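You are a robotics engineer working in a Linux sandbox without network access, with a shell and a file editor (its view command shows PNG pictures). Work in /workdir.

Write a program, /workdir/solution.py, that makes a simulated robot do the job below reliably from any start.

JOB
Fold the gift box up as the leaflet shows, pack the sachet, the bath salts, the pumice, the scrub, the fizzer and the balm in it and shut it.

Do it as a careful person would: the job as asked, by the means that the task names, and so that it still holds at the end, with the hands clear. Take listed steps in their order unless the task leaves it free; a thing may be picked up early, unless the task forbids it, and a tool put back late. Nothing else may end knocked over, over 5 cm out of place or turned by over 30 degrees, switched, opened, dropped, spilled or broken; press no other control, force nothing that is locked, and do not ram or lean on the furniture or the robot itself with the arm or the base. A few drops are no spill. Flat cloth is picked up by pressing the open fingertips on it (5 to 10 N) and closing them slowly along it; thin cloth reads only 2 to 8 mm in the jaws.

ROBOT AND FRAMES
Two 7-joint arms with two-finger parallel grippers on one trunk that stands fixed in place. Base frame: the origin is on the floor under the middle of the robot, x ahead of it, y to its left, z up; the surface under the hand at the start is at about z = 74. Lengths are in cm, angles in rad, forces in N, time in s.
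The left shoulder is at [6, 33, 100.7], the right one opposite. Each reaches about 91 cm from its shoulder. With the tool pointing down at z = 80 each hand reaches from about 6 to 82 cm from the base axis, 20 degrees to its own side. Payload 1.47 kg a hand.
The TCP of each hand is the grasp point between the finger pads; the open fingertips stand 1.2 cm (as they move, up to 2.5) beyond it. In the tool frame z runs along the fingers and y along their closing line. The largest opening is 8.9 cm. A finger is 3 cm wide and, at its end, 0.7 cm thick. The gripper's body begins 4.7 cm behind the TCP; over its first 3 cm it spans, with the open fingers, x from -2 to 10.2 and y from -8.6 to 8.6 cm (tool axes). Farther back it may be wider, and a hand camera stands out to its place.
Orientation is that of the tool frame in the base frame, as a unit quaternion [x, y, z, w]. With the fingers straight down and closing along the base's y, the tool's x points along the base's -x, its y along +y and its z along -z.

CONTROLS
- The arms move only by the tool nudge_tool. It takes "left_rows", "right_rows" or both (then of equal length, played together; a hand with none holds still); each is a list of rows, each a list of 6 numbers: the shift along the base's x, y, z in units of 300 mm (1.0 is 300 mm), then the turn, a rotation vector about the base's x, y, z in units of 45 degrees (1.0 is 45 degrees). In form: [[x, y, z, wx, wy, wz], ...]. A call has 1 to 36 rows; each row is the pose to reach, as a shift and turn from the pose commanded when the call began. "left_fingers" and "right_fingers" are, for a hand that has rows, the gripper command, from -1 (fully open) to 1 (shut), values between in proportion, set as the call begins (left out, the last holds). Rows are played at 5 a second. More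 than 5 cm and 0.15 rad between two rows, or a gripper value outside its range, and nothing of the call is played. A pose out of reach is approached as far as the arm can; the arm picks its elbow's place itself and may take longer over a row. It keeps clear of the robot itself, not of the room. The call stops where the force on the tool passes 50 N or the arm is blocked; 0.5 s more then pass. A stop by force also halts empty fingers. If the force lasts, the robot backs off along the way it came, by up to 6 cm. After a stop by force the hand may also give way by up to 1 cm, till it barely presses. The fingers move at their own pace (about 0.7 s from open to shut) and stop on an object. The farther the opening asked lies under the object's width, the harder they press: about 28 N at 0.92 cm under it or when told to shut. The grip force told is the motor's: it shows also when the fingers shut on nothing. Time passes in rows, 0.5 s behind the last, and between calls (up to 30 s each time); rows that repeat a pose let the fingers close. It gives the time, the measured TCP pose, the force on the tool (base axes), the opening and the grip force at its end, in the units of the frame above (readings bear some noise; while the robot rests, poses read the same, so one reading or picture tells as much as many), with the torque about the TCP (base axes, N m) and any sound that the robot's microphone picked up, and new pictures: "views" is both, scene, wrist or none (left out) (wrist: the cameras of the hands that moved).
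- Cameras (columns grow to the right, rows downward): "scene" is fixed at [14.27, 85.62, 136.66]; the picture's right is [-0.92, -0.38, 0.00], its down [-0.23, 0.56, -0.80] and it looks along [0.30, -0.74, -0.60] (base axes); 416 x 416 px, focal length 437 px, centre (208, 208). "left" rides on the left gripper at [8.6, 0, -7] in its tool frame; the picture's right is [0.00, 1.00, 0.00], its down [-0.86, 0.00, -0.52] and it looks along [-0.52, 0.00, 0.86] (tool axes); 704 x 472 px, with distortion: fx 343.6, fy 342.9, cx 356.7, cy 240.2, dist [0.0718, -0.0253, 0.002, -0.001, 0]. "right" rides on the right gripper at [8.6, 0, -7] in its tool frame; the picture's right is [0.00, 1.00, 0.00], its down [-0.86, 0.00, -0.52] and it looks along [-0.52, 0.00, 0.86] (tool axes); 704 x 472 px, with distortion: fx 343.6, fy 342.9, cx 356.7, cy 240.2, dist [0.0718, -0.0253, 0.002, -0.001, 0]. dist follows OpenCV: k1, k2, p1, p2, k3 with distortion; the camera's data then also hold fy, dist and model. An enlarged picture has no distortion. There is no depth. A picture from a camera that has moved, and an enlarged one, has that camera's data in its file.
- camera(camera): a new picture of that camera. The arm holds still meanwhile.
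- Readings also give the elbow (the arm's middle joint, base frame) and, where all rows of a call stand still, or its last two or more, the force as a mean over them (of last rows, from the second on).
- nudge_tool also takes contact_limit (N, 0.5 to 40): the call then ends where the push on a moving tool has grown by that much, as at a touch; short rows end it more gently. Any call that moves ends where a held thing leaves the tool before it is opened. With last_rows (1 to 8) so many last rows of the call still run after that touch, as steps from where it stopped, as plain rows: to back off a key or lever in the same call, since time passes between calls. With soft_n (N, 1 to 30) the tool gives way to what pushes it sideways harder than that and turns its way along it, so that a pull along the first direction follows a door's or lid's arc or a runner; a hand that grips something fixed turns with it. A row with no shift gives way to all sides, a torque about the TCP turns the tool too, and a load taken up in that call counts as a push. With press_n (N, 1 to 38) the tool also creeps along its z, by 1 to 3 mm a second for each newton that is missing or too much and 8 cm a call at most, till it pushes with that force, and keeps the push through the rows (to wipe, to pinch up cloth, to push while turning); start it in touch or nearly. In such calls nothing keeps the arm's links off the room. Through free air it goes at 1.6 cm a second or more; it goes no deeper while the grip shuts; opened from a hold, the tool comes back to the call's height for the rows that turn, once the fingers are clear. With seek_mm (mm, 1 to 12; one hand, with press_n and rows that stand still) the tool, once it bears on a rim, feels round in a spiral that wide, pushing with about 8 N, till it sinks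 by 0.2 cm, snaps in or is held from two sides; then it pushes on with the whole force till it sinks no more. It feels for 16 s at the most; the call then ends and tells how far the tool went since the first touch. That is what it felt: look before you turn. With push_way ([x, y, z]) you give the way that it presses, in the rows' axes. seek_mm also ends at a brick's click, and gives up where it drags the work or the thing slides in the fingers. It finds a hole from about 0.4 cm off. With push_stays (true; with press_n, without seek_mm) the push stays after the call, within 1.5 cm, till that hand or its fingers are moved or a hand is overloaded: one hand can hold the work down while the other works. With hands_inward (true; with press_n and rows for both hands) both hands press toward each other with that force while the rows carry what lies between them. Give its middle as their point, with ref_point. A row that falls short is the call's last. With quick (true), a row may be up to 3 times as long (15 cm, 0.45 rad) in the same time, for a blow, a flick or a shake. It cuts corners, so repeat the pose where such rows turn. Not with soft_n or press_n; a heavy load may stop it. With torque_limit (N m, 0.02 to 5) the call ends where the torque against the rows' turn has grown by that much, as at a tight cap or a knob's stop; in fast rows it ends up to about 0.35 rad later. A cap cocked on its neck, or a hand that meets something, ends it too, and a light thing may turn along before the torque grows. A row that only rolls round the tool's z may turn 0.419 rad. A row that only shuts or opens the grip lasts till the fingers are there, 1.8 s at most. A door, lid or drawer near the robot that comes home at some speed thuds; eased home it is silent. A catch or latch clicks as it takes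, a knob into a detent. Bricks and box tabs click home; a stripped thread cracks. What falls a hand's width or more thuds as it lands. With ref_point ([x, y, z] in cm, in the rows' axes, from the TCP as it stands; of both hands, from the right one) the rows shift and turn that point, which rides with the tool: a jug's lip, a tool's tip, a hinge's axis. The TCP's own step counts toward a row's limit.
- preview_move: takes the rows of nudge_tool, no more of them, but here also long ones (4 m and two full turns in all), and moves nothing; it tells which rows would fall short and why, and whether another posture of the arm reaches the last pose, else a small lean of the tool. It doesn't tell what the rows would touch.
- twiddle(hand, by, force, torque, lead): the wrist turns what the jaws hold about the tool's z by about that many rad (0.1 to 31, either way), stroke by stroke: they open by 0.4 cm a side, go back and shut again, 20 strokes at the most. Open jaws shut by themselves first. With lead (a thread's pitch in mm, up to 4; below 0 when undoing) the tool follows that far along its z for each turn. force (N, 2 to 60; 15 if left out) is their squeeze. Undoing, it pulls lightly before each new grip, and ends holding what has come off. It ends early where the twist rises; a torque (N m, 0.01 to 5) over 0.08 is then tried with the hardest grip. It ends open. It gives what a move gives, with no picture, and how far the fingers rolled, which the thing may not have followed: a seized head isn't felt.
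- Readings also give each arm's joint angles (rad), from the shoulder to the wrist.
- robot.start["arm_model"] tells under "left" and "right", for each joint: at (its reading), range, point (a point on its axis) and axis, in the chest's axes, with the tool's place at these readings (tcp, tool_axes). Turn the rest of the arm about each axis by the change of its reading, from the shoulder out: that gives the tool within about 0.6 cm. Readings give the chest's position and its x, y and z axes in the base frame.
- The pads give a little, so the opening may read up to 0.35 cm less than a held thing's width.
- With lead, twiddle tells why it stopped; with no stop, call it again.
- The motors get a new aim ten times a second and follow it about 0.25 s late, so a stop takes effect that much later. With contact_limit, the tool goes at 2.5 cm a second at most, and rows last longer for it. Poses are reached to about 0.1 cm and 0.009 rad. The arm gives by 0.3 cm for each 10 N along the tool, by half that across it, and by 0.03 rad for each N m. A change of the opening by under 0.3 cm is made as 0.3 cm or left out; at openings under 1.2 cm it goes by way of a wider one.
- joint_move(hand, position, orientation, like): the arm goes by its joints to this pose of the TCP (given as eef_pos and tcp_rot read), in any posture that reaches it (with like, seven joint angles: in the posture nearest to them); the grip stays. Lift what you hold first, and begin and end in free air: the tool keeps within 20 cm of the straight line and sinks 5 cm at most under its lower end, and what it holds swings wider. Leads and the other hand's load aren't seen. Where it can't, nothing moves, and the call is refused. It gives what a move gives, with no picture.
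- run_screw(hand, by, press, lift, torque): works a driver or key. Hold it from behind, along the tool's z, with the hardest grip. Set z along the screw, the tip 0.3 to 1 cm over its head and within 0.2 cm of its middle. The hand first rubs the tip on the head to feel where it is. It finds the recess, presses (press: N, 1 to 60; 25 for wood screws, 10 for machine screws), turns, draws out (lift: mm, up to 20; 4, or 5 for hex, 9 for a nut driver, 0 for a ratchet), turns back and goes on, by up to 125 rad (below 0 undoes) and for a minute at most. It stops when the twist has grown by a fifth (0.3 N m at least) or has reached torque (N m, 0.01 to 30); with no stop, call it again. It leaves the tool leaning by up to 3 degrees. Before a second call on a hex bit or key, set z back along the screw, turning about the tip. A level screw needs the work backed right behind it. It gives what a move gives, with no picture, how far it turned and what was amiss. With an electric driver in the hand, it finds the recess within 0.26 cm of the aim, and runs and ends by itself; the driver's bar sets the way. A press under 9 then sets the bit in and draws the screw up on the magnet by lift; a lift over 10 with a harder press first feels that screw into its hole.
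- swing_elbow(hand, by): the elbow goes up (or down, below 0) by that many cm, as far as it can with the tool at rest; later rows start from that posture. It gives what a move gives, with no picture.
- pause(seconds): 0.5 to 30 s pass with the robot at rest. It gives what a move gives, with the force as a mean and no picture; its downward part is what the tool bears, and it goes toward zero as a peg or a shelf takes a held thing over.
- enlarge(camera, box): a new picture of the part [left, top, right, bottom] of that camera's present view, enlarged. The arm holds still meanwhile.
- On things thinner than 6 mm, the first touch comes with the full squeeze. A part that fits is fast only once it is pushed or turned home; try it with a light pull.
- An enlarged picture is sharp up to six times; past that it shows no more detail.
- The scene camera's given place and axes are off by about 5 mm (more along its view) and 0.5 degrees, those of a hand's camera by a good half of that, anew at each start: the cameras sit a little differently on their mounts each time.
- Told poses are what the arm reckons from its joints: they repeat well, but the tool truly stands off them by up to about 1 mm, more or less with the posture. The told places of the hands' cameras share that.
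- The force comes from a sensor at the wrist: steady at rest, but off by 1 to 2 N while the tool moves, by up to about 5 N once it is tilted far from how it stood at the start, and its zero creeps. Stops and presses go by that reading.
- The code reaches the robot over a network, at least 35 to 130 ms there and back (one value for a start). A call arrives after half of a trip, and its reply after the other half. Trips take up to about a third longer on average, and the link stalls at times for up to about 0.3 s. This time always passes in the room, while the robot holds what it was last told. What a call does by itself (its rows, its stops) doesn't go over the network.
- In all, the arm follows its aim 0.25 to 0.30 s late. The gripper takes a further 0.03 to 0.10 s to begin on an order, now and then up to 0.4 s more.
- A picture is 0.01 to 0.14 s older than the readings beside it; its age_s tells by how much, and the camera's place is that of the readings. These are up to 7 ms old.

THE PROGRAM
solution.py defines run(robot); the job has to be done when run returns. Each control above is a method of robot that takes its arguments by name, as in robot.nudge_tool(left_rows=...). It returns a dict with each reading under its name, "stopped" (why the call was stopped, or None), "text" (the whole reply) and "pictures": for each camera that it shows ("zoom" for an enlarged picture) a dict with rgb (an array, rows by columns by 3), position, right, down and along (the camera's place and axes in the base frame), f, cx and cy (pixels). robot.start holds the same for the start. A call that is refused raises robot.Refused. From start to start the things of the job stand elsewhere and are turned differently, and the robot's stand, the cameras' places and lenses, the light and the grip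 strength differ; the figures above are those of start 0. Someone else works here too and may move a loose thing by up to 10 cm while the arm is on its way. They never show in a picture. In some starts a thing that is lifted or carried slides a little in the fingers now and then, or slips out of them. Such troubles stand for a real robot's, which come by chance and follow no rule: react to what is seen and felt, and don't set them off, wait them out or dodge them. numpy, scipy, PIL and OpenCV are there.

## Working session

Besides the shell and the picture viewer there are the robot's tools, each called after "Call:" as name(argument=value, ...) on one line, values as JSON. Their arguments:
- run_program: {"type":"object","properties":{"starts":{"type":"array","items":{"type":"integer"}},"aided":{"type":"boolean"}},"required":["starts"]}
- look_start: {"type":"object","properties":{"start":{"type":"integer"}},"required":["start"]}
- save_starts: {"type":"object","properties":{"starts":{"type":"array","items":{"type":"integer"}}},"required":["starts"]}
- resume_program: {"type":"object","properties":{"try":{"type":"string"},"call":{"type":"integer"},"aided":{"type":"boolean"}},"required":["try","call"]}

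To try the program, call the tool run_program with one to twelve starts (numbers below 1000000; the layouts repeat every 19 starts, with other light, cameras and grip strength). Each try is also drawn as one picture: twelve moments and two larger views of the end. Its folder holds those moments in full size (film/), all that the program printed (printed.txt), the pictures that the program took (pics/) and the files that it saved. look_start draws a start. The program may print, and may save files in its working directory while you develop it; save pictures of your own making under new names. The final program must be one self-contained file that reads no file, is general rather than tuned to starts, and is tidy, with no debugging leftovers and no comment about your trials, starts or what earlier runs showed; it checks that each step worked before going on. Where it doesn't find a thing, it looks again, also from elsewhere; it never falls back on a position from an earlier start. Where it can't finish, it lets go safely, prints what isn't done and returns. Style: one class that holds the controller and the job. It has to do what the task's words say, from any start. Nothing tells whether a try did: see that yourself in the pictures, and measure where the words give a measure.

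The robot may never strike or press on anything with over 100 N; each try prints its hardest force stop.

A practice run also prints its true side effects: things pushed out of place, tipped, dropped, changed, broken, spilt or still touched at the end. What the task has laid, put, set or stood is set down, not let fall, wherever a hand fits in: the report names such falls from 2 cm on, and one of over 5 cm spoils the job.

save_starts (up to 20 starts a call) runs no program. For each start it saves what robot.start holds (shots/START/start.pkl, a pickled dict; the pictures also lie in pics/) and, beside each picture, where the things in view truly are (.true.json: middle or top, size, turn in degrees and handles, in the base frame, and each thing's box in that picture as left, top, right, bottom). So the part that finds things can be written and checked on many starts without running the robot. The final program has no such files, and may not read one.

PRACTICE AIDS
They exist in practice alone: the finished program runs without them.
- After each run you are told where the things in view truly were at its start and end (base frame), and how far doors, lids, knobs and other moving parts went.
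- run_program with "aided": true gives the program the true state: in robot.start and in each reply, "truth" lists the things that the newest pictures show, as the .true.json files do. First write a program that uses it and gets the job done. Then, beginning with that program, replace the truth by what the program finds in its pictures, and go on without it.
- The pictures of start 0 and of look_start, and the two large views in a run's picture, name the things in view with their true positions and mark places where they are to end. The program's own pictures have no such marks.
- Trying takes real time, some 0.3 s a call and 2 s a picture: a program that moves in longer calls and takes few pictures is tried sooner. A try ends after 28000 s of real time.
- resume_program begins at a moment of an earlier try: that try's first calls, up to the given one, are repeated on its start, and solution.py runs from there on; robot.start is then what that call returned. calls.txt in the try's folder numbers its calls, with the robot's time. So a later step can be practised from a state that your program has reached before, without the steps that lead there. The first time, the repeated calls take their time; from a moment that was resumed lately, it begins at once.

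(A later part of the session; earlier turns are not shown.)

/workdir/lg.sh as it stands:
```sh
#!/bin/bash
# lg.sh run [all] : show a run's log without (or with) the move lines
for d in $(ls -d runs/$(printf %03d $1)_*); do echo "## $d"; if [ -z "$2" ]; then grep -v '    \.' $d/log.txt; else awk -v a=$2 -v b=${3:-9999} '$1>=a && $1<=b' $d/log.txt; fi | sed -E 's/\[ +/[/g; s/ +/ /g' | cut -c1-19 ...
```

```bash
cd /workdir && ./lg.sh 57 | head -150
```

```text
## runs/057_start1
0 t0 look0 srl 368/492 67.85 23.86 38.3 e(-0.0 0.5 0.3)
9 t16 look1 rlll 720/744 67.64 23.20 38.4 e(-0.3 -0.2 0.4)
9 t16 survey 67.64 23.20 38.4 e(-0.3 -0.2 0.4)
27 t48 calibrated 67.77 23.51 38.4 e(-0.1 0.1 0.4)
27 t48 [-0.15 -0.17 0.03 0.02 -0.11 0.03 0.28 0.18 -0.07 -0.14 0.18 -0.12]
27 t48 spot [64. 23.]
27 t48 == laying the blank square
30 t52 look2 r 87/100 67.75 23.48 38.4 e(-0.1 0.1 0.4)
36 t61 look3 l 68/73 67.92 23.72 38.4 e(-0.1 0.2 0.4)
50 t86 look4 lr 69/333 64.13 22.94 1.5 e(-1.8 0.3 -9.5)
51 t86 look5 lr 297/318 65.87 22.77 11.2 e(-0.0 0.2 0.2)
55 t89 look6 lr 329/340 65.86 22.77 11.2 e(-0.0 0.2 0.2)
58 t94 look7 r 113/134 65.80 22.72 11.3 e(-0.1 0.1 0.3)
64 t102 look8 l 70/72 65.96 22.93 11.1 e(-0.0 0.2 0.1)
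78 t128 look9 lr 300/311 65.32 22.85 5.7 e(-0.1 0.2 -0.3)
82 t131 look10 lr 317/329 65.34 22.85 5.8 e(-0.1 0.2 -0.2)
85 t135 look11 r 109/133 65.29 22.81 5.9 e(-0.1 0.1 -0.1)
91 t143 look12 l 63/73 65.47 23.03 5.6 e(-0.0 0.1 -0.4)
105 t168 look13 lr 299/319 65.10 22.95 4.1 e(0.0 0.1 0.1)
105 t168 == the near wall
108 t172 look14 r 102/108 65.08 22.86 4.2 e(-0.0 0.1 0.2)
114 t183 look15 l 51/64 65.37 23.26 4.6 e(-0.1 0.1 0.6)
122 t199 look16 l 49/54 65.96 23.15 4.5 e(-0.0 -0.2 0.5) nw21/26
135 t230 look17 lr 353/359 65.31 23.03 3.8 e(0.0 0.1 -0.2) nw84 nfe-18 nbe-18
135 t230 spot [56. 23.]
135 t230 == laying the blank square
138 t235 look18 r 113/124 65.29 23.04 3.8 e(-0.0 0.1 -0.2) nw84 nfe-18 nbe-18
144 t242 look19 l 64/64 65.35 23.16 3.6 e(-0.0 0.2 -0.4) nw83 nfe-18 nbe-18
158 t268 look20 lr 384/395 57.16 22.96 -0.3 e(-0.0 0.1 -0.3) nw84 nfe-17 nbe-19
158 t268 == the far wall
161 t272 look21 r 114/126 57.21 22.90 -0.3 e(0.0 -0.0 -0.3) nw84 nfe-17 nbe-18
167 t283 look22 l 54/69 57.49 23.13 -0.3 e(-0.1 -0.1 -0.3) nw84 nfe-17 nbe-18
174 t299 SHORT left 0.69 [0.281, 0.815, -0.127, 1.269, 0.112, 1.112, 1.703]
175 t299 look23 l 50/57 57.44 23.21 -0.2 e(-0.2 0.0 -0.2) nw84 nfe-17 nbe-18 fw30
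188 t331 look24 lr 378/391 57.38 23.12 -0.4 e(-0.0 0.1 0.6) nw84 nfe-17 nbe-18 fw81 ffe-10 fbe-10
188 t331 == the far back ear
191 t336 look25 r 91/91 57.42 23.05 -0.4 e(0.0 0.1 0.6) nw84 nfe-17 nbe-18 fw81 ffe-10 fbe-10
197 t345 look26 l 44/46 57.39 23.17 -0.5 e(-0.1 0.1 0.5) nw84 nfe-18 nbe-18 fw81 ffe-10 fbe-10
203 t365 look27 l 187/215 57.22 23.13 2.0 e(0.0 0.1 0.0) nw84 nfe-17 nbe-18 fw76 ffe-10 fbe90
203 t365 == the near back ear
206 t370 look28 l 52/56 57.24 23.07 2.2 e(0.0 0.1 0.2) nw84 nfe-17 nbe-18 fw76 ffe-10 fbe90
212 t389 look29 l 201/226 57.62 23.22 1.4 e(0.0 0.2 0.4) nw79 nfe-17 nbe91 fw76 ffe-9 fbe90
212 t389 == the near front ear
213 t390 STOP stopped in row 4 (right hand): the held thing left the tool; the commanded pose is now the measured one
219 t402 look30 l 116/118 57.32 22.95 1.3 e(-0.1 0.1 0.3) nw78 nfe-17 nbe90 fw75 ffe-9 fbe88
225 t411 look31 r 92/93 57.49 23.10 1.3 e(-0.0 0.1 0.3) nw80 nfe-17 nbe90 fw75 ffe-9 fbe88
231 t429 look32 r 129/185 57.56 23.06 1.1 e(-0.0 0.1 0.1) nw82 nfe84 nbe90 fw76 ffe-9 fbe89
231 t429 == the far front ear
234 t433 look33 r 32/47 57.56 23.01 1.1 e(-0.0 0.0 0.1) nw82 nfe84 nbe90 fw76 ffe-9 fbe89
240 t450 look34 r 142/194 57.64 23.07 1.0 e(-0.1 0.1 -0.0) nw82 nfe84 nbe90 fw82 ffe80 fbe89
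246 t461 look35 r 176/232 57.64 23.07 1.0 e(-0.1 0.1 -0.0) nw82 nfe84 nbe90 fw86 ffe79 fbe89
252 t472 look36 r 180/238 57.66 23.07 0.9 e(-0.1 0.1 -0.1) nw88 nfe84 nbe90 fw86 ffe79 fbe89
252 t472 == the front wall
255 t475 look37 r 45/59 57.63 23.03 0.9 e(-0.2 0.0 -0.1) nw88 nfe84 nbe90 fw86 ffe78 fbe89
263 t491 look38 r 42/52 57.79 23.21 1.2 e(-0.1 0.0 0.2) wt11/14 iw11/5 nw89 nfe84 nbe90 fw86 ffe79 fbe89
271 t508 STOP stopped in row 3 (left hand): the held thing left the tool; the commanded pose is now the measured one
278 t518 SHORT right 3.77 [-2.204, -1.265, 2.21, 0.424, 0.874, 1.593, 0.583]
284 t526 look39 lr 311/455 57.79 25.23 0.7 e(-0.1 0.1 -0.3) fwr-0/48 wt11/49 iw11/15 nw88 nfe84 nbe91 fw85 ffe79/83 fbe89
287 t531 look40 l 99/119 57.72 25.11 1.0 e(-0.2 0.0 -0.0) fwr-0/48 wt11/49 iw11/15 nw88 nfe84 nbe89 fw84 ffe79/83 fbe88
293 t545 SHORT right 2.58 [-2.217, -1.326, 2.292, 0.408, 0.813, 1.536, 0.602]
294 t547 SHORT right 2.19 [-2.234, -1.349, 2.389, 0.389, 0.735, 1.499, 0.623]
295 t548 SHORT right 1.97 [-2.243, -1.37, 2.416, 0.372, 0.71, 1.487, 0.634]
296 t550 SHORT right 2.37 [-2.251, -1.37, 2.491, 0.37, 0.632, 1.47, 0.649]
299 t559 STOP stopped in row 3 (left hand): the held thing left the tool; the commanded pose is now the measured one
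306 t569 SHORT right 5.42 [-2.292, -1.227, 2.841, 0.468, 0.293, 1.464, 0.693]
309 t575 SHORT right 16.48 [-2.316, -1.26, 2.876, 0.358, 0.262, 1.529, 0.712]
312 t578 look41 lr 139/464 57.83 26.48 -0.5 e(-0.2 -2.6 -0.5) fwr-0/22 wt11/62 iw11/14 nw88 nfe84 nbe89 fw85 ffe80 fbe88
313 t578 look42 lr 139/464 57.83 26.48 -0.5 e(-0.2 -2.6 -0.5) fwr-0/22 wt11/62 iw11/14 nw88 nfe84 nbe89 fw85 ffe80 fbe88
317 t581 look43 lr 145/480 57.85 26.47 -0.5 e(-0.2 -2.6 -0.5) fwr-0/22 wt11/62 iw11/14 nw88 nfe84 nbe89 fw85 ffe80 fbe88
318 t581 look44 lr 145/480 57.85 26.47 -0.5 e(-0.2 -2.6 -0.5) fwr-0/22 wt11/62 iw11/14 nw88 nfe84 nbe89 fw85 ffe80 fbe88
322 t584 look45 lr 146/480 57.85 26.46 -0.5 e(-0.2 -2.6 -0.5) fwr-0/22 wt11/62 iw11/14 nw88 nfe84 nbe89 fw85 ffe80 fbe88
323 t584 look46 lr 146/480 57.85 26.46 -0.5 e(-0.2 -2.6 -0.5) fwr-0/22 wt11/62 iw11/14 nw88 nfe84 nbe89 fw85 ffe80 fbe88
326 t589 look47 l 39/116 57.79 23.75 -0.3 e(-0.2 -5.4 -0.3) fwr-0/22 wt14/62 iw13 nw88 nfe84 nbe89 fw85 ffe80 fbe88
331 t594 look48 lr 139/479 57.85 26.45 -0.5 e(-0.1 -2.7 -0.5) fwr-0/22 wt11/62 iw11/14 nw88 nfe85 nbe89 fw85 ffe80 fbe88
332 t594 look49 lr 139/479 57.85 26.45 -0.5 e(-0.1 -2.7 -0.5) fwr-0/22 wt11/62 iw11/14 nw88 nfe85 nbe89 fw85 ffe80 fbe88
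336 t597 look50 lr 141/479 57.85 26.44 -0.5 e(-0.1 -2.7 -0.5) fwr-0/22 wt11/62 iw11/14 nw88 nfe85 nbe89 fw85 ffe80 fbe88
337 t597 look51 lr 141/479 57.85 26.44 -0.5 e(-0.1 -2.7 -0.5) fwr-0/22 wt11/62 iw11/14 nw88 nfe85 nbe89 fw85 ffe80 fbe88
341 t600 look52 lr 139/479 57.84 26.45 -0.5 e(-0.2 -2.6 -0.5) fwr-0/22 wt11/62 iw11/14 nw88 nfe85 nbe89 fw85 ffe80 fbe88
342 t600 look53 lr 139/479 57.84 26.45 -0.5 e(-0.2 -2.6 -0.5) fwr-0/22 wt11/62 iw11/14 nw88 nfe85 nbe89 fw85 ffe80 fbe88
350 t619 SHORT right 3.87 [-2.297, -1.335, 2.585, 0.304, 0.538, 1.545, 0.693]
351 t620 SHORT right 3.94 [-2.269, -1.304, 2.615, 0.396, 0.508, 1.485, 0.686]
352 t622 SHORT right 3.98 [-2.272, -1.328, 2.62, 0.368, 0.504, 1.485, 0.696]
353 t623 SHORT right 4.11 [-2.264, -1.318, 2.646, 0.407, 0.48, 1.457, 0.696]
354 t624 SHORT right 4.21 [-2.297, -1.37, 2.71, 0.312, 0.421, 1.478, 0.724]
355 t625 SHORT right 3.16 [-2.278, -1.344, 2.724, 0.393, 0.415, 1.428, 0.712]
356 t626 SHORT right 3.18 [-2.274, -1.319, 2.723, 0.44, 0.4, 1.421, 0.703]
385 t670 STOP stopped in row 2 (right hand): the force on the tool passed its limit at 50 N (the readings are from after the
393 t687 SHORT right 2.42 [-2.257, -1.274, 2.545, 0.382, 0.571, 1.532, 0.675]
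399 t695 look54 lr 107/452 58.16 26.28 -0.5 e(-0.1 -5.3 0.5) fwr-0/12 wt11/62 iw11/14 bw0/-2 nw88 nfe85 nbe89 fw85 ffe80 fbe88
400 t695 look55 lr 107/452 58.16 26.28 -0.5 e(-0.1 -5.3 0.5) fwr-0/12 wt11/62 iw11/14 bw0/-2 nw88 nfe85 nbe89 fw85 ffe80 fbe88
404 t697 look56 lr 110/447 58.15 25.40 -0.4 e(-0.2 -6.2 0.6) fwr-0/12 wt11/62 iw11/14 bw0/-2 nw88 nfe85 nbe89 fw85 ffe80 fbe88
405 t697 look57 lr 110/447 58.15 25.40 -0.4 e(-0.2 -6.2 0.6) fwr-0/12 wt11/62 iw11/14 bw0/-2 nw88 nfe85 nbe89 fw85 ffe80 fbe88
409 t700 look58 lr 110/448 58.16 25.27 -0.4 e(-0.1 -6.3 0.6) fwr-0/12 wt11/62 iw11/14 bw0/-2 nw88 nfe84 nbe89 fw85 ffe81 fbe88
410 t700 look59 lr 105/372 58.26 39.48 -0.6 e(-0.0 7.9 0.4) fwr-0/12 wt10/62 iw10/14 bw0/-2 nw87 nfe85 nbe90 fw85 ffe80 fbe88
410 t700 run > fold_front > ensure > ensure TimeoutError('the front wall')
## runs/057_start13
0 t0 look0 srl 423/535 53.49 25.79 -22.7 e(-0.2 -0.0 0.3)
9 t16 look1 rlll 670/711 53.71 26.02 -22.8 e(0.0 0.2 0.2)
9 t16 survey 53.71 26.02 -22.8 e(0.0 0.2 0.2)
27 t45 calibrated 53.63 25.88 -22.8 e(-0.1 0.1 0.2)
27 t45 [0.1 -0.03 0.13 -0.13 0.04 -0. -0.07 0.01 0.23 0.07 0.04 0.05]
27 t45 spot [48. 21.]
27 t45 == laying the blank square
30 t51 look2 r 114/136 53.62 25.86 -22.8 e(-0.1 0.1 0.2)
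36 t59 look3 l 65/72 53.79 25.94 -23.0 e(0.1 0.0 -0.0)
50 t85 look4 lr 332/347 49.18 21.85 -4.3 e(0.1 0.2 -0.3)
50 t85 == the near wall
53 t90 look5 r 117/132 49.01 21.84 -4.7 e(-0.1 0.1 -0.7)
59 t102 look6 l 50/64 49.43 22.05 -3.9 e(-0.1 0.0 0.1)
67 t118 look7 l 48/53 50.12 22.11 -4.1 e(0.0 0.0 -0.1) nw33
80 t149 look8 lr 366/370 49.50 21.95 -4.8 e(0.1 0.1 0.2) nw86 nfe-30 nbe-29
80 t149 spot [42. 20.]
80 t149 == laying the blank square
83 t154 look9 r 113/123 49.42 21.97 -4.8 e(0.0 0.1 0.2) nw86 nfe-30 nbe-29
89 t162 look10 l 63/64 49.52 21.99 -4.9 e(0.0 0.1 0.1) nw85 nfe-30 nbe-29
103 t188 look11 lr 360/382 42.92 20.27 -1.9 e(0.0 0.1 0.1) nw86 nfe-30 nbe-29
103 t188 == the far wall
106 t193 look12 r 88/109 42.85 20.19 -1.9 e(-0.1 -0.0 0.1) nw86 nfe-30 nbe-29
112 t204 look13 l 51/66 43.07 20.42 -2.1 e(0.1 0.0 -0.1) nw86 nfe-30 nbe-29
119 t220 SHORT left 0.57 [-1.847, -0.757, 1.99, 1.93, 0.806, 1.079, 1.304]
120 t220 look14 l 50/54 43.00 20.50 -2.0 e(0.0 -0.0 0.0) nw86 nfe-30 nbe-29 fw29
123 t226 STOP stopped in row 14 (right hand): the force on the tool passed its limit at 50 N (the readings are from after th
137 t246 look15 lr 255/361 40.74 21.08 -5.6 e(0.0 0.1 0.4) nw86 nfe-30 nbe-29 fw29/56
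140 t251 look16 r 80/106 40.62 21.05 -5.6 e(-0.1 0.0 0.4) nw86 nfe-30 nbe-29 fw28/56
150 t281 HEARD thud
156 t290 look17 lr 0/324 40.62 21.05 -5.6 e(13.7 35.0 131.4) fwr0/-3 nw86 nfe-30 nbe-29 fw60/35 ffe0/-6
157 t290 look18 lr 0/134 58.62 3.05 -44.6 e(31.7 17.0 92.4) fwr0/-3 nw86 nfe-30 nbe-29 fw85/35 ffe-20/-6 fbe-20/-0
163 t301 look19 lr 0/260 58.62 3.05 -44.6 e(31.7 17.0 92.4) fwr0/-3 nw86 nfe-30 nbe-29 fw60/35 ffe0/-6
164 t301 look20 lr 0/116 76.62 -14.95 -44.6 e(49.7 -1.0 92.4) fwr0/-3 nw86 nfe-30 nbe-29 fw85/35 ffe-20/-6 fbe-20/-0
165 t306 SHORT left 3.39 [0.412, 1.159, 0.665, 0.354, -0.766, 1.485, 0.627]
166 t307 SHORT left 3.36 [0.401, 1.145, 0.665, 0.387, -0.763, 1.473, 0.637]
170 t313 SHORT left 6.9 [0.419, 1.03, 0.52, 0.436, -0.611, 1.504, 0.623]
175 t320 SHORT left 6.69 [0.428, 1.038, 0.489, 0.419, -0.585, 1.504, 0.614]
176 t321 SHORT left 6.4 [0.438, 1.014, 0.391, 0.463, -0.494, 1.473, 0.607]
176 t321 run > fold_sides > ensure > ensure > inspect > park > travel RuntimeError('the left hand does not get to its place')
## runs/057_start18
0 t0 look0 srl 473/490 42.37 22.47 5.3 e(0.3 0.4 0.3)
9 t16 look1 rlll 688/750 41.71 21.72 5.2 e(-0.4 -0.4 0.2)
9 t16 survey 41.71 21.72 5.2 e(-0.4 -0.4 0.2)
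27 t46 calibrated 42.05 22.17 5.2 e(-0.1 0.1 0.2)
27 t46 [-0.23 -0.26 -0.17 0.13 -0.17 0.06 -0.25 0.11 0.23 0.01 -0.05 -0.08]
27 t46 spot [41. 20.]
27 t46 == laying the blank square
28 t49 STOP stopped in row 4 (right hand): the arm was blocked; the commanded pose is now the measured one
34 t57 STOP stopped in row 3 (right hand): the arm was blocked (forearm on something outside); the commanded pose is now t
34 t57 run > fold_sides > ensure > ensure > let_go > shift > move RuntimeError('stopped in row 3 (right hand): the arm was blocked (forearm on something outside); the commanded pose is now t
```

View /workdir/runs/057_start18/film.png

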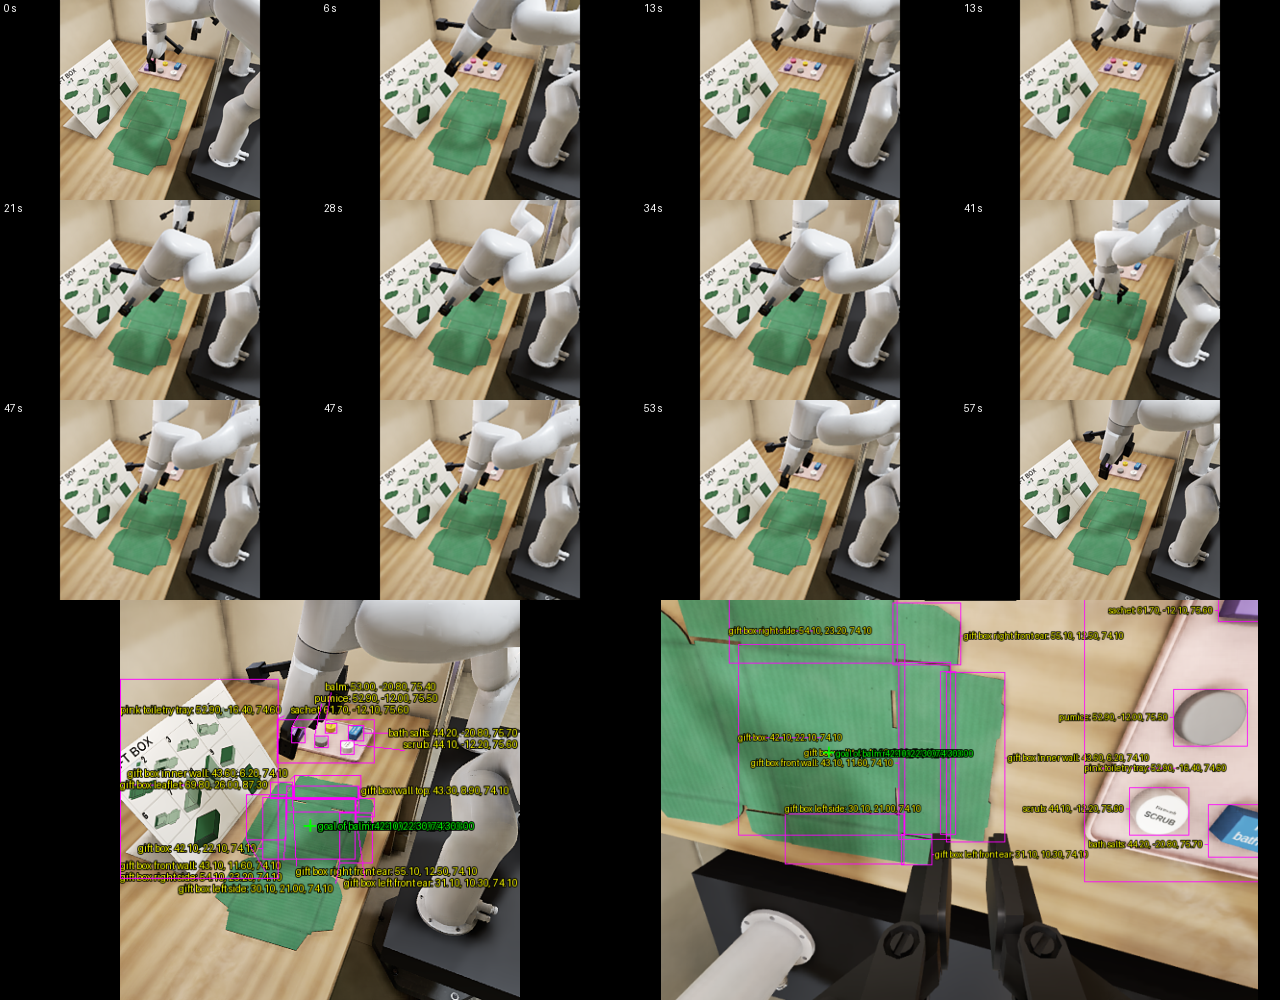

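```bash
cd /workdir && show(){ awk -v a=$2 -v b=$3 '$1>=a && $1<=b' runs/$1/log.txt | sed -E 's/\[ +/[/g; s/ +/ /g' | cut -c1-170; }; show 057_start18 1 34; echo; show 057_start13 104 156
```

```text
1 t6 . survey l [0.9 16.02 37.49] [0.1 0.5 0.7] 8.88 [-0.2 -0.8 -0. 2.4 0.1 1. -0.2]
2 t10 . swing_in_right r [-5. -28.14 27.54] [0.2 -0. 0.3] 8.88 [-0.9 -0.7 1.2 2. 0.6 1.5 0.2] -18.0
4 t11 . survey l [1.08 15.91 37.51] [0. 0.4 0.9] 8.88 [-0.2 -0.8 -0. 2.4 0.1 1. -0.2]
6 t13 . survey l [3.75 0.47 37.46] [0.4 0.7 1. ] 8.88 [0. -0.7 0.1 2.3 0.2 0.9 -0.3]
8 t16 . survey l [3.71 9.8 37.82] [0. 0. 0.8] 8.88 [-0.4 -0.7 0.4 2.2 0. 1.2 0.5]
9 t16 look1 rlll 688/750 41.71 21.72 5.2 e(-0.4 -0.4 0.2)
9 t16 survey 41.71 21.72 5.2 e(-0.4 -0.4 0.2)
10 t21 . travel l [1.71 23.91 27.41] [-0.3 0.1 1.1] 8.88 [-0.2 -0.8 -0.2 2.7 0.1 0.7 -0.4]
11 t22 . travel l [1.72 23.84 27.46] [0.1 0.2 1.4] 8.88 [-0.2 -0.8 -0.2 2.7 0.1 0.7 -0.4]
12 t26 . travel r [-5.16 -6.99 17.58] [0.3 -0.7 -0.7] 8.88 [0.3 0.2 0.9 2.1 -0.9 0.8 1.6] -26.0
13 t28 . travel r [-5.15 -6.99 17.59] [0.3 -0.8 -0.8] 8.88 [0.3 0.2 0.9 2.1 -0.9 0.8 1.6] -26.0
15 t30 . travel r [-3.83 -7.97 11.98] [1.9 -0.1 -0.6] 8.88 [-0.2 0.4 1. 2.3 -0.8 0.2 0.4] -31.0
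16 t31 . travel r [-3.84 -7.96 11.54] [1.7 -0.4 -0.6] 8.88 [-0.1 0.4 1. 2.3 -0.8 0.2 0.4] -31.0
18 t34 . travel r [4.65 -19.18 18.64] [0.1 0.2 0.1] 8.88 [-0.3 0.4 1.1 1.8 -0.3 1. 0.9] -32.0
19 t35 . travel r [4.65 -19.15 18.65] [0.2 0.2 0. ] 8.88 [-0.3 0.4 1.1 1.8 -0.3 1. 0.9] -32.0
20 t37 . travel l [0.4 9.95 21.44] [0.1 0.2 1.1] 8.88 [-0.1 -0.9 0.2 2.9 0.2 0.6 -0.1]
21 t38 . travel l [0.38 9.99 21.47] [0.2 0.3 1.2] 8.88 [-0.1 -0.9 0.1 2.9 0.2 0.6 -0.1]
23 t41 . travel l [0.74 7.36 14.56] [0.2 0.1 -0.2] 8.88 [-0.6 -0.4 0.7 2.5 0.3 1. 1.4]
24 t42 . travel l [0.74 7.37 14.59] [-0. -0.2 0.1] 8.88 [-0.6 -0.4 0.7 2.5 0.3 1. 1.4]
26 t46 . travel l [0.17 10.94 20.65] [0.3 -0.2 0.3] 8.88 [-0.2 -0.7 0.2 2.7 0.2 0.9 -0.1]
27 t46 . travel l [0.18 10.98 20.65] [0.3 0.1 0.8] 8.88 [-0.2 -0.7 0.2 2.7 0.2 0.9 -0.1]
27 t46 calibrated 42.05 22.17 5.2 e(-0.1 0.1 0.2)
27 t46 [-0.23 -0.26 -0.17 0.13 -0.17 0.06 -0.25 0.11 0.23 0.01 -0.05 -0.08]
27 t46 spot [41. 20.]
27 t46 == laying the blank square
28 t49 STOP stopped in row 4 (right hand): the arm was blocked; the commanded pose is now the measured one
28 t49 . travel r [3.76 -18.47 18.06] [0.3 0.4 0.3] 0.0 [-0.3 0.4 1.1 1.9 -0.3 0.9 0.8] -33.0
29 t50 . jaws l [-0.2 10.57 20.65] [0.1 0.1 0.7] 8.88 [-0.2 -0.7 0.2 2.7 0.2 0.9 -0.1]
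30 t51 . shift l [-1.22 10.7 24.5 ] [0.2 0.2 0.4] 8.88 [-0.2 -0.7 0.2 2.6 0.2 1. -0.1]
31 t53 . let_go l [-1.24 10.71 28.48] [0.1 0.3 0.7] 8.88 [-0.2 -0.7 0.2 2.5 0.1 1.1 -0.1]
32 t54 . shift l [-1.27 10.74 32.54] [0.1 0.4 0.4] 8.88 [-0.2 -0.7 0.2 2.4 0.1 1.2 -0.1]
33 t56 . jaws r [3.76 -18.45 18.05] [0.3 0.2 0.2] 1.48 [-0.3 0.4 1.1 1.9 -0.3 0.9 0.8] -33.0
34 t57 STOP stopped in row 3 (right hand): the arm was blocked (forearm on something outside); the commanded pose is now t
34 t57 . shift r [3.6 -18.67 19.9 ] [0.4 0.2 -0.2] 1.48 [-0.3 0.4 1.1 1.9 -0.3 1. 0.7] -33.0
34 t57 run > fold_sides > ensure > ensure > let_go > shift > move RuntimeError('stopped in row 3 (right hand): the arm was blocked (forearm on something outside); the com

104 t192 . travel r [-4.43 -3.02 12.08] [0.2 0.2 0.6] 0.0 [-1.5 -0.4 2.4 2.1 1.4 0.6 -1.8] -19.0
105 t193 . travel r [-4.42 -3.06 9.95] [-0.4 0.6 0.4] 0.0 [-1.5 -0.4 2.4 2.1 1.5 0.6 -1.8] -17.0
106 t193 look12 r 88/109 42.85 20.19 -1.9 e(-0.1 -0.0 0.1) nw86 nfe-30 nbe-29
107 t195 . hold r [-4.46 -3.04 1.59] [-0. 0.4 0.3] 0.0 [-1.6 -0.6 2.5 2.1 1.8 0.7 -2.1] -13.0
108 t196 . press r [-4.37 -2.92 1.22] [-1.6 -1.4 6.8] 0.0 [-1.6 -0.6 2.5 2.1 1.8 0.7 -2.1] -12.0
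109 t198 . press r [-4.29 -2.84 1.21] [-7.9 -9.1 30.1] 0.0 [-1.6 -0.6 2.5 2. 1.8 0.7 -2.1] -12.0
110 t202 . travel l [10.67 -2.88 11.6 ] [-0.4 0.5 -0.4] 8.88 [-1.7 -0.6 1.9 1.9 0.7 1.2 1.4]
111 t204 . travel l [10.69 -2.92 4.05] [-0.4 -0.2 0.3] 8.88 [-1.8 -0.7 2. 2. 0.8 1. 1.3]
112 t204 look13 l 51/66 43.07 20.42 -2.1 e(0.1 0.0 -0.1) nw86 nfe-30 nbe-29
113 t206 . catch_edge l [10.57 -2.85 -0.19] [-0.4 -0.5 0.2] 8.84 [-1.9 -0.8 2.1 2. 0.9 0.9 1.3]
114 t207 . catch_edge l [10.63 -2.87 -0.85] [-0.6 -0.7 0.3] 8.84 [-1.9 -0.8 2.1 2. 0.9 0.9 1.2]
115 t209 . press l [10.73 -2.89 -1.01] [-0.2 -0.7 3.3] 8.92 [-1.9 -0.8 2.1 2. 0.9 0.9 1.2]
116 t211 . press l [9.95 -2.89 -1.04] [11.7 -1.1 2.6] 8.92 [-1.9 -0.8 2.1 2. 0.9 0.9 1.2]
117 t214 . catch_edge l [9.74 -2.84 0.25] [15.6 -0.1 -0. ] 8.92 [-1.8 -0.8 2.1 2.1 0.9 0.9 1.3]
118 t219 . catch_edge l [7.55 -2.82 3.02] [10.2 0.1 9.5] 8.92 [-1.7 -0.7 2. 2.1 0.9 0.9 1.3]
119 t220 . catch_edge l [11.92 -2.83 5.86] [0.2 0. 0.6] 8.88 [-1.8 -0.8 2. 1.9 0.8 1.1 1.3]
119 t220 SHORT left 0.57 [-1.847, -0.757, 1.99, 1.93, 0.806, 1.079, 1.304]
120 t220 look14 l 50/54 43.00 20.50 -2.0 e(0.0 -0.0 0.0) nw86 nfe-30 nbe-29 fw29
121 t222 . travel l [15.88 -3.02 7.53] [-0.5 0.2 0.4] 0.0 [-1.9 -0.8 2. 1.8 0.8 1.1 1.3]
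122 t223 . travel l [15.89 -3.01 5.98] [-0.2 -0.3 -0.1] 0.0 [-1.9 -0.8 2. 1.8 0.8 1.1 1.3]
123 t226 STOP stopped in row 14 (right hand): the force on the tool passed its limit at 50 N (the readings are from after th
123 t226 . fold_wall l [9.55 -2.98 3.74] [1. 0. 0.5] 0.0 [-1.7 -0.7 2. 2.1 0.9 0.9 1.3]
124 t228 . jaws l [9.5 -2.92 3.8 ] [1.6 -0.4 1.5] 1.44 [-1.7 -0.7 2. 2.1 0.9 0.9 1.3]
125 t229 . shift l [9.35 -2.93 7.74] [-0.6 -0.3 0.2] 1.48 [-1.6 -0.7 1.9 2.1 0.8 1. 1.3]
126 t231 . let_go l [9.46 -2.96 11.71] [-0.6 -0.5 0.6] 1.48 [-1.6 -0.6 1.8 2.1 0.7 1.1 1.4]
127 t232 . shift l [9.42 -2.95 15.74] [-0.4 -0.4 0.4] 1.48 [-1.5 -0.6 1.7 2. 0.6 1.1 1.4]
128 t234 . jaws r [-4.2 -2.96 1.33] [1. -0.1 3.9] 1.48 [-1.6 -0.7 2.5 2. 1.8 0.7 -2.1] -12.0
129 t235 . shift r [-4.27 -5.64 4.2 ] [-0.2 0.4 0.3] 1.48 [-1.6 -0.5 2.4 2.1 1.8 0.7 -2.1] -15.0
130 t237 . let_go r [-4.23 -5.57 8.25] [-0.2 0.3 0.5] 1.48 [-1.6 -0.4 2.4 2.2 1.6 0.7 -2. ] -18.0
131 t238 . shift r [-4.25 -5.58 12.13] [-0.2 0.4 0.2] 1.48 [-1.5 -0.3 2.3 2.2 1.5 0.6 -1.9] -20.0
132 t241 . travel l [-1.24 10.98 20.69] [-0.1 -0.3 0.4] 1.48 [-0.6 -0.7 0.6 2.6 0.5 0.9 -0.3]
133 t242 . travel l [-1.22 10.97 20.69] [-0.2 -0.4 0.5] 1.48 [-0.6 -0.7 0.6 2.6 0.5 0.9 -0.3]
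134 t245 . travel r [6.93 -18.53 18.6 ] [-0.1 -0. 0.1] 1.48 [-1.5 -0.6 1.9 1.8 0.7 1.2 0.2] -16.0
135 t246 . travel r [6.96 -18.53 18.62] [0.2 -0. 0.2] 1.48 [-1.5 -0.6 1.9 1.8 0.7 1.2 0.2] -16.0
137 t246 look15 lr 255/361 40.74 21.08 -5.6 e(0.0 0.1 0.4) nw86 nfe-30 nbe-29 fw29/56
138 t250 . travel r [-4.5 -2.99 12.11] [-0.6 0.4 0.7] 0.0 [-1.5 -0.3 2.4 2.1 1.4 0.6 -1.8] -19.0
139 t251 . travel r [-4.52 -2.98 9.95] [-0.1 0.4 0.5] 0.0 [-1.5 -0.4 2.4 2.1 1.5 0.6 -1.8] -18.0
140 t251 look16 r 80/106 40.62 21.05 -5.6 e(-0.1 0.0 0.4) nw86 nfe-30 nbe-29 fw28/56
141 t254 . hold r [-4.46 -3.06 1.63] [-0.1 0.2 0.5] 0.0 [-1.6 -0.6 2.5 2.1 1.8 0.6 -2.1] -13.0
142 t255 . press r [-4.52 -3.06 0.48] [-0.3 0.3 1.5] 0.0 [-1.6 -0.6 2.5 2.1 1.9 0.6 -2.1] -12.0
143 t257 . press r [-5.17 -2.55 -1.3 ] [-8.6 -4. 15.6] 0.0 [-1.6 -0.7 2.5 2.1 1.9 0.6 -2.2] -11.0
144 t260 . travel l [15.86 -2.98 7.63] [-0.3 -0.7 0.7] 0.0 [-1.9 -0.7 2.1 1.9 0.7 1. 1.3]
145 t261 . travel l [15.82 -3. 6.03] [-0.2 -0.3 0.5] 0.0 [-1.9 -0.7 2.1 1.9 0.7 1. 1.3]
146 t267 . fold_wall l [6.76 -2.97 1.87] [1.4 -0.3 5.5] 0.0 [-1.7 -0.5 2. 2.3 0.8 0.7 1.3]
147 t275 . fold_wall l [6.69 -2.96 1.79] [0.9 -0.3 4.7] 0.0 [-1.7 -0.5 2. 2.3 0.8 0.7 1.3]
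147 t275 . fold_wall r [-5.7 -2.32 -1.86] [-21.7 -7.3 33.8] 0.0 [-1.6 -0.7 2.5 2. 2. 0.6 -2.2] -11.0
148 t278 . fold_wall l [12.49 -2.98 9.01] [-0.2 -0.5 0.5] 0.0 [-1.7 -0.5 2. 2.1 0.6 1. 1.4]
149 t280 . fold_wall r [-4.61 -3.01 0.51] [-1.2 -0.1 0.5] 0.0 [-1.6 -0.6 2.5 2.1 1.9 0.6 -2.1] -12.0
150 t281 HEARD thud
150 t281 . shift r [-4.5 -3.07 6.06] [-0.1 0.3 0.4] 0.0 [-1.5 -0.5 2.5 2.1 1.7 0.6 -2. ] -15.0
151 t284 . travel l [-1.95 10.86 20.71] [-0.2 -0.5 0.7] 0.0 [-0.4 -0.8 0.4 2.7 0.4 0.9 -0.3]
152 t285 . travel l [-1.91 10.87 20.69] [0. -0.4 0.6] 0.0 [-0.4 -0.8 0.4 2.7 0.4 0.9 -0.3]
153 t289 . travel r [8.21 -18.04 18.62] [0.2 -0.3 0.3] 0.0 [-1.4 -0.5 1.8 1.8 0.7 1.2 0.2] -17.0
154 t290 . travel r [8.19 -18.04 18.69] [0.1 0. 0.4] 0.0 [-1.4 -0.5 1.8 1.9 0.7 1.2 0.2] -17.0
156 t290 look17 lr 0/324 40.62 21.05 -5.6 e(13.7 35.0 131.4) fwr0/-3 nw86 nfe-30 nbe-29 fw60/35 ffe0/-6
```

```bash
cd /workdir && show(){ awk -v a=$2 -v b=$3 '$1>=a && $1<=b' runs/$1/log.txt | sed -E 's/\[ +/[/g; s/ +/ /g' | cut -c1-170; }; show 057_start1 28 50; echo;  show 057_start1 250 300; cat t2.py t5.py
```

```text
28 t52 . travel r [-0.07 -10.51 12.21] [-0.1 0.2 0.1] 0.0 [-2.3 -1.2 2.4 0.9 1.3 0.9 -1.2] -14.0
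29 t52 . travel r [-0.03 -10.44 10.06] [-0. 0.3 0.3] 0.0 [-2.3 -1.2 2.5 0.9 1.3 0.9 -1.2] -14.0
30 t52 look2 r 87/100 67.75 23.48 38.4 e(-0.1 0.1 0.4)
31 t54 . hold r [-0.05 -10.46 1.71] [-0.3 0.3 0.2] 0.0 [-2.3 -1.3 2.5 0.8 1.4 0.8 -1.3] -14.0
32 t56 . press r [0.12 -10.4 1.26] [-1.7 0.4 4.7] 0.0 [-2.4 -1.4 2.5 0.8 1.4 0.8 -1.3] -14.0
33 t58 . press r [0.16 -10.4 1.25] [-4.9 0.8 11.3] 0.0 [-2.4 -1.4 2.5 0.8 1.4 0.8 -1.3] -14.0
34 t60 . travel l [-0.05 18.04 11.59] [-0.3 -0. 0.4] 0.0 [0.3 0.2 -0.4 2. 0.1 0.9 0.5]
35 t61 . travel l [-0.04 18.06 10. ] [-0.1 -0.3 0.6] 0.0 [0.3 0.3 -0.4 2. 0.1 0.9 0.5]
36 t61 look3 l 68/73 67.92 23.72 38.4 e(-0.1 0.2 0.4)
37 t63 . hold l [-0.07 18.01 0.61] [-0.4 -0.3 0.3] 0.0 [0.3 0.5 -0.4 2.1 0.3 0.6 0.4]
38 t65 . press l [-0.03 18. 0.25] [-3. 1.6 7.2] 0.0 [0.3 0.5 -0.4 2.1 0.3 0.6 0.4]
39 t66 . press l [-0.03 18. 0.24] [-4.9 2.8 11.8] 0.0 [0.3 0.5 -0.4 2.1 0.3 0.6 0.4]
40 t74 . ensure l [9.56 14.49 0.26] [-3.9 3.4 11.1] 0.0 [0.1 0.7 -0.3 1.6 0.3 0.8 0.4]
40 t74 . ensure r [-10.88 -5.92 1.27] [3.9 -3.3 11.5] 0.0 [-2.1 -0.9 2.6 1.6 1.7 0.6 -1.7] -11.0
41 t76 . lay_blank l [2.32 17.9 3.53] [-0.2 -0.3 -0. ] 0.0 [0.2 0.7 -0.3 1.6 0.3 0.9 0.4]
42 t77 . shift l [2.32 17.91 8.3 ] [-0.4 -0.1 0.5] 0.0 [0.2 0.6 -0.4 1.6 0.2 1. 0.4]
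43 t78 . lay_blank r [-1.62 -10.52 4.1 ] [-0.4 -0. 0.4] 0.0 [-2. -0.9 2.5 1.6 1.6 0.6 -1.6] -12.0
44 t80 . shift r [-1.65 -10.58 9.19] [-0.2 0.2 0.2] 0.0 [-2. -0.8 2.5 1.6 1.5 0.7 -1.5] -13.0
45 t82 . travel l [-0.94 10.89 20.6 ] [-0.2 -0.2 0.4] 0.0 [0.3 0.1 -0.3 2. 0.1 0.8 -0.1]
46 t82 . travel l [-0.86 10.98 20.66] [-0.2 -0.2 0.2] 0.0 [0.3 0.1 -0.3 1.9 0.1 0.8 -0.1]
47 t85 . travel r [-0.6 -16.56 19.23] [-0.2 0.2 0.2] 0.0 [-2.1 -0.9 2.2 1.2 1.1 1.4 0.1] -14.0
48 t86 . travel r [-0.63 -16.55 19.21] [-0.2 0.1 0.1] 0.0 [-2.1 -0.9 2.2 1.2 1.1 1.4 0.1] -14.0
50 t86 look4 lr 69/333 64.13 22.94 1.5 e(-1.8 0.3 -9.5)

250 t471 . travel r [5.4 -17.54 18.95] [-0. -0.2 0.2] 0.0 [-2.1 -0.9 2.1 1.1 1. 1.4 0.1] -14.0
251 t472 . travel r [5.42 -17.59 18.97] [0.2 -0.3 0.2] 0.0 [-2.1 -0.9 2.1 1.1 1. 1.4 0.1] -14.0
252 t472 look36 r 180/238 57.66 23.07 0.9 e(-0.1 0.1 -0.1) nw88 nfe84 nbe90 fw86 ffe79 fbe89
252 t472 == the front wall
253 t474 . travel r [-0.04 -14.59 11.63] [0.3 -0.1 0.5] 8.88 [-1.9 -1. 2.1 1.2 0.9 1.4 0.2] -10.0
254 t475 . travel r [-0.04 -14.57 3.97] [0.1 -0.1 0. ] 8.88 [-1.9 -1.1 2.2 1.3 1. 1.2 0.2] -9.0
255 t475 look37 r 45/59 57.63 23.03 0.9 e(-0.2 0.0 -0.1) nw88 nfe84 nbe90 fw86 ffe78 fbe89
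256 t477 . catch_edge r [0.05 -14.44 -0.16] [0.4 -0.2 0. ] 8.88 [-1.9 -1.2 2.2 1.3 1. 1.2 0.2] -8.0
257 t478 . catch_edge r [0.02 -14.47 -0.89] [0.3 -0.2 0.2] 8.88 [-1.9 -1.2 2.2 1.3 1. 1.2 0.2] -8.0
258 t480 . press r [0.02 -14.5 -0.95] [-0.5 -0.7 4.2] 8.93 [-1.9 -1.2 2.2 1.3 1. 1.2 0.2] -8.0
259 t482 . press r [0.2 -13.8 -0.99] [-2.1 -8.4 5.6] 8.93 [-1.9 -1.2 2.2 1.2 1. 1.2 0.2] -8.0
260 t485 . catch_edge r [0.3 -13.53 0.16] [-0.1 -9.3 0.7] 8.93 [-1.9 -1.2 2.2 1.2 1. 1.2 0.2] -8.0
261 t489 . catch_edge r [0.4 -11.54 3.11] [0.3 -8.9 6.3] 8.93 [-1.9 -1.2 2.2 1.1 1. 1.3 0.3] -8.0
262 t491 . catch_edge r [-0. -15.84 6.32] [0.2 -0.3 0.3] 8.88 [-1.9 -1.1 2.1 1.3 1. 1.3 0.2] -9.0
263 t491 look38 r 42/52 57.79 23.21 1.2 e(-0.1 0.0 0.2) wt11/14 iw11/5 nw89 nfe84 nbe90 fw86 ffe79 fbe89
264 t492 . travel r [-0. -22.14 9.67] [0.4 0.1 0.3] 4.2 [-1.8 -1. 2. 1.4 0.9 1.3 0.1] -10.0
265 t493 . travel r [0.01 -22.13 7.95] [0.3 -0.2 0.3] 4.2 [-1.8 -1. 2. 1.4 0.9 1.3 0.1] -9.0
266 t500 . roll_front r [-0. -6.73 5.66] [1.7 -0.7 5.1] 4.39 [-2.1 -1.3 2.2 0.6 0.9 1.5 0.5] -11.0
267 t502 . lock_front r [0.09 -6.41 4.85] [-4.9 -6.3 14.3] 4.37 [-2.1 -1.3 2.2 0.6 0.9 1.5 0.5] -11.0
268 t503 . lock_front r [0.28 -6.23 4.2 ] [3. -0.5 13.2] 4.39 [-2.1 -1.3 2.2 0.6 0.9 1.4 0.5] -11.0
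269 t505 . lock_front r [0.29 -6.04 3.89] [4.5 1.9 20. ] 4.56 [-2.1 -1.3 2.2 0.6 0.9 1.4 0.5] -11.0
270 t507 . jaws l [0.05 2.74 -0.37] [0.1 1.6 16.6] 7.96 [0.1 0.5 -0. 2. 0.5 0.6 1.2]
271 t508 STOP stopped in row 3 (left hand): the held thing left the tool; the commanded pose is now the measured one
271 t508 . shift l [-0.6 3.64 2.4 ] [-0.1 0.1 0. ] 7.72 [0.1 0.4 -0. 2.1 0.4 0.7 1.3]
272 t509 . move l [-0.11 3.87 4.15] [-0.4 -0.3 0.1] 7.72 [0.1 0.4 -0. 2.1 0.4 0.7 1.3]
273 t511 . let_go l [-0.09 3.88 8.09] [-0.5 -0.1 0.3] 7.72 [0.1 0.3 -0.1 2. 0.4 0.8 1.3]
274 t512 . shift l [-0.09 3.91 12.26] [-0.2 -0.2 0.1] 7.72 [0.1 0.2 -0.1 2. 0.4 0.9 1.4]
275 t514 . jaws r [0.16 -5.98 4.25] [-0. -1.1 4.5] 5.96 [-2.1 -1.3 2.2 0.6 0.9 1.4 0.5] -10.0
276 t516 . shift r [0.22 -6.33 7.66] [0.1 -0.5 0.2] 5.8 [-2.2 -1.3 2.2 0.4 0.9 1.5 0.6] -12.0
277 t517 . let_go r [0.1 -6.47 10.18] [0.1 -0.2 0.1] 5.8 [-2.2 -1.3 2.2 0.4 0.9 1.6 0.6] -13.0
278 t518 . shift r [-0.09 -6.65 11.93] [0.5 0.1 0.2] 5.8 [-2.2 -1.3 2.2 0.4 0.9 1.6 0.6] -12.0
278 t518 SHORT right 3.77 [-2.204, -1.265, 2.21, 0.424, 0.874, 1.593, 0.583]
279 t521 . travel l [-0.6 10.99 20.7 ] [-0.3 -0.5 0.1] 7.72 [0. -0.1 -0.1 2.2 0. 0.8 -0. ]
280 t522 . travel l [-0.6 10.99 20.67] [-0.1 -0.3 0.2] 7.72 [0. -0.1 -0.1 2.2 0. 0.8 -0. ]
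281 t525 . travel r [5.16 -17.46 18.92] [0.3 -0. 0.1] 5.8 [-2.1 -0.9 2.2 1.1 1. 1.4 0.1] -14.0
282 t526 . travel r [5.16 -17.46 18.92] [0.2 -0. 0.2] 5.8 [-2.1 -0.9 2.2 1.1 1. 1.4 0.1] -14.0
284 t526 look39 lr 311/455 57.79 25.23 0.7 e(-0.1 0.1 -0.3) fwr-0/48 wt11/49 iw11/15 nw88 nfe84 nbe91 fw85 ffe79/83 fbe89
285 t530 . travel l [0.04 2.92 11.64] [-0.5 0.4 0.3] 6.0 [0.1 0.3 -0.1 2. 0.3 0.9 1.4]
286 t531 . travel l [0.02 2.92 9.7 ] [-0.3 -0.5 0.7] 6.0 [0.1 0.3 -0.1 2. 0.4 0.9 1.3]
287 t531 look40 l 99/119 57.72 25.11 1.0 e(-0.2 0.0 -0.0) fwr-0/48 wt11/49 iw11/15 nw88 nfe84 nbe89 fw84 ffe79/83 fbe88
288 t533 . hold l [0.02 2.9 0.7 ] [-0.3 -0.4 0.8] 6.0 [0. 0.5 -0. 2. 0.4 0.7 1.2]
289 t535 . press l [0.08 2.88 0.26] [-2.6 0.2 6.2] 6.12 [0. 0.5 -0. 2. 0.4 0.7 1.2]
290 t536 . press l [0.16 2.89 0.19] [-7.9 -0.3 22.5] 6.28 [0. 0.5 -0. 2. 0.4 0.7 1.2]
291 t539 . travel r [-0.09 -22.23 9.6 ] [0.1 -0.1 -0.1] 4.2 [-1.9 -0.9 2.1 1.4 0.8 1.3 0.2] -10.0
292 t540 . travel r [-0.08 -22.21 8. ] [0.1 0.4 0.3] 4.2 [-1.9 -1. 2.1 1.4 0.8 1.2 0.1] -10.0
293 t545 . roll_front r [-0.18 -8.1 7.5 ] [0.1 -0.1 0.1] 4.2 [-2.2 -1.3 2.3 0.4 0.8 1.5 0.6] -12.0
293 t545 SHORT right 2.58 [-2.217, -1.326, 2.292, 0.408, 0.813, 1.536, 0.602]
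294 t547 . lock_front r [-0.3 -7.52 5.88] [0.5 -0.7 2.6] 4.2 [-2.2 -1.3 2.4 0.4 0.7 1.5 0.6] -12.0
294 t547 SHORT right 2.19 [-2.234, -1.349, 2.389, 0.389, 0.735, 1.499, 0.623]
295 t548 . lock_front r [-0.32 -7.46 4.79] [0.3 -2.1 7.5] 4.24 [-2.2 -1.4 2.4 0.4 0.7 1.5 0.6] -12.0
295 t548 SHORT right 1.97 [-2.243, -1.37, 2.416, 0.372, 0.71, 1.487, 0.634]
296 t550 . lock_front r [-0.3 -7.42 4.33] [0.4 -4.4 15.6] 4.32 [-2.3 -1.4 2.5 0.4 0.6 1.5 0.6] -12.0
296 t550 SHORT right 2.37 [-2.251, -1.37, 2.491, 0.37, 0.632, 1.47, 0.649]
297 t551 . lock_front r [-0.32 -7.4 4.18] [-1. -8.6 27.7] 4.49 [-2.3 -1.4 2.6 0.4 0.6 1.5 0.7] -12.0
298 t558 . jaws l [0.3 2.78 -0.46] [-0.5 -1.3 11.7] 8.04 [0. 0.5 -0. 2. 0.5 0.6 1.2]
299 t559 STOP stopped in row 3 (left hand): the held thing left the tool; the commanded pose is now the measured one
299 t559 . shift l [-0.01 3.88 2.7 ] [-0.6 -0.5 0.3] 7.75 [0. 0.4 -0.1 2. 0.4 0.7 1.3]
300 t560 . move l [0.31 3.9 4.08] [-0. -0.3 0.2] 7.75 [0. 0.4 -0.1 2. 0.4 0.8 1.3]
from vt import *
ns={}; exec(open('lib.py').read(),ns); Arm=ns['Arm']; a=Arm(ns['START0'],'right')
edge=[18,42,28,38,33,27,38,22,42,33,28,17.5,21,35,18.7,33,38,22.5,23]
wy=[-47,-38,-42,-37,-47,-48,-38,-52,-37,-42,-42,-48,-43,-38,-52,-42,-37,-52,-42]
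def nearest(p,R,like):
    q=np.array(like,float)
    for it in range(120):
        pp,RR,P,Z=a.fk(q); e=np.r_[(p-pp)/30,cv2.Rodrigues(R@RR.T)[0].ravel()]
        J=np.r_[np.cross(Z,pp-P).T/30,Z.T]; Ji=J.T@np.linalg.inv(J@J.T+1e-4*np.eye(6)); g=(like-q)*0.3*(it<100)
        d=Ji@e+g-Ji@(J@g); q=np.clip(q+d*min(1,0.3/(abs(d).max()+1e-9)),a.lim[:,0]+.05,a.lim[:,1]-.05)
    return q
def clear(q,s):
    p,R,P,Z=a.fk(q); side=Z[5]
    pts=[(P[3],6),(P[5],6),(P[6],6),(p+R@(9,0,-7),4),(p+R@(0,6,-5),3),(p+R@(0,-6,-5),3)]+[(P[3]+t*(P[5]-P[3])-side*6*np.sin(t*2.6),4) for t in (.2,.4,.6,.8,1)]
    return min(np.hypot(max(0,edge[s]-4-x[0]),max(0,x[1]-wy[s]))-r for x,r in pts)
if __name__=='__main__':
  for s in range(19):
    if s==12: continue
    d=pickle.load(open(f'shots/{s}/start.pkl','rb')); q0=vec(*d['right_joint angles']); out=[]
    p0,R0,_,_=a.fk(q0)
    for goal,cam in (((38,-5,104),-70),((38,-5,104),0),((34,0,106),0)):
        h=math.atan2(goal[1]+33,goal[0]-6); roll=math.radians(cam)-h
        q1=nearest(vec(*goal),tool(cam),vec(h-2.0,-0.7,1.7,1.9,0.7,1.3,-roll-0.6))
        path=np.linspace(q0,q1,30); T=np.array([a.fk(q)[0] for q in path])
        u=(T[-1]-T[0])/np.linalg.norm(T[-1]-T[0]); dev=np.linalg.norm(np.cross(T-T[0],u),axis=1).max()
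        out.append(f'c{min(clear(q,s) for q in path):.1f} dev{dev:.0f} z{T[:,2].min():.0f}')
    print(s,q0,f'{clear(q0,s):.1f}',out)
  print(q1)
from t2 import *
q0=vec(-2.2,-1.1,-0.1,1.6,-0.1,2.6,0.8)
def ik(goal,cam):
    h=math.atan2(goal[1]+33,goal[0]-6); roll=math.radians(cam)-h
    return nearest(vec(*goal),tool(cam),vec(h-2.0,-0.7,1.7,1.9,0.7,1.3,-roll-0.6))
for goal in ((6,-26,127),(9,-24,127),(8,-20,127),(4,-20,127),(10,-28,127)):
    for cam in (0,):
        q1=ik(goal,cam); path=np.linspace(q0,q1,30); T=np.array([a.fk(q)[0] for q in path])
        u=(T[-1]-T[0])/np.linalg.norm(T[-1]-T[0]); dev=np.linalg.norm(np.cross(T-T[0],u),axis=1).max()
        print(goal,cam,q1.round(1),round(min(clear(x,12) for x in path),1),round(dev),T[:,2].min().round())
        q2=ik((40,-6,104),0); print('   on',round(min(clear(x,12) for x in np.linspace(q1,q2,30)),1))
```

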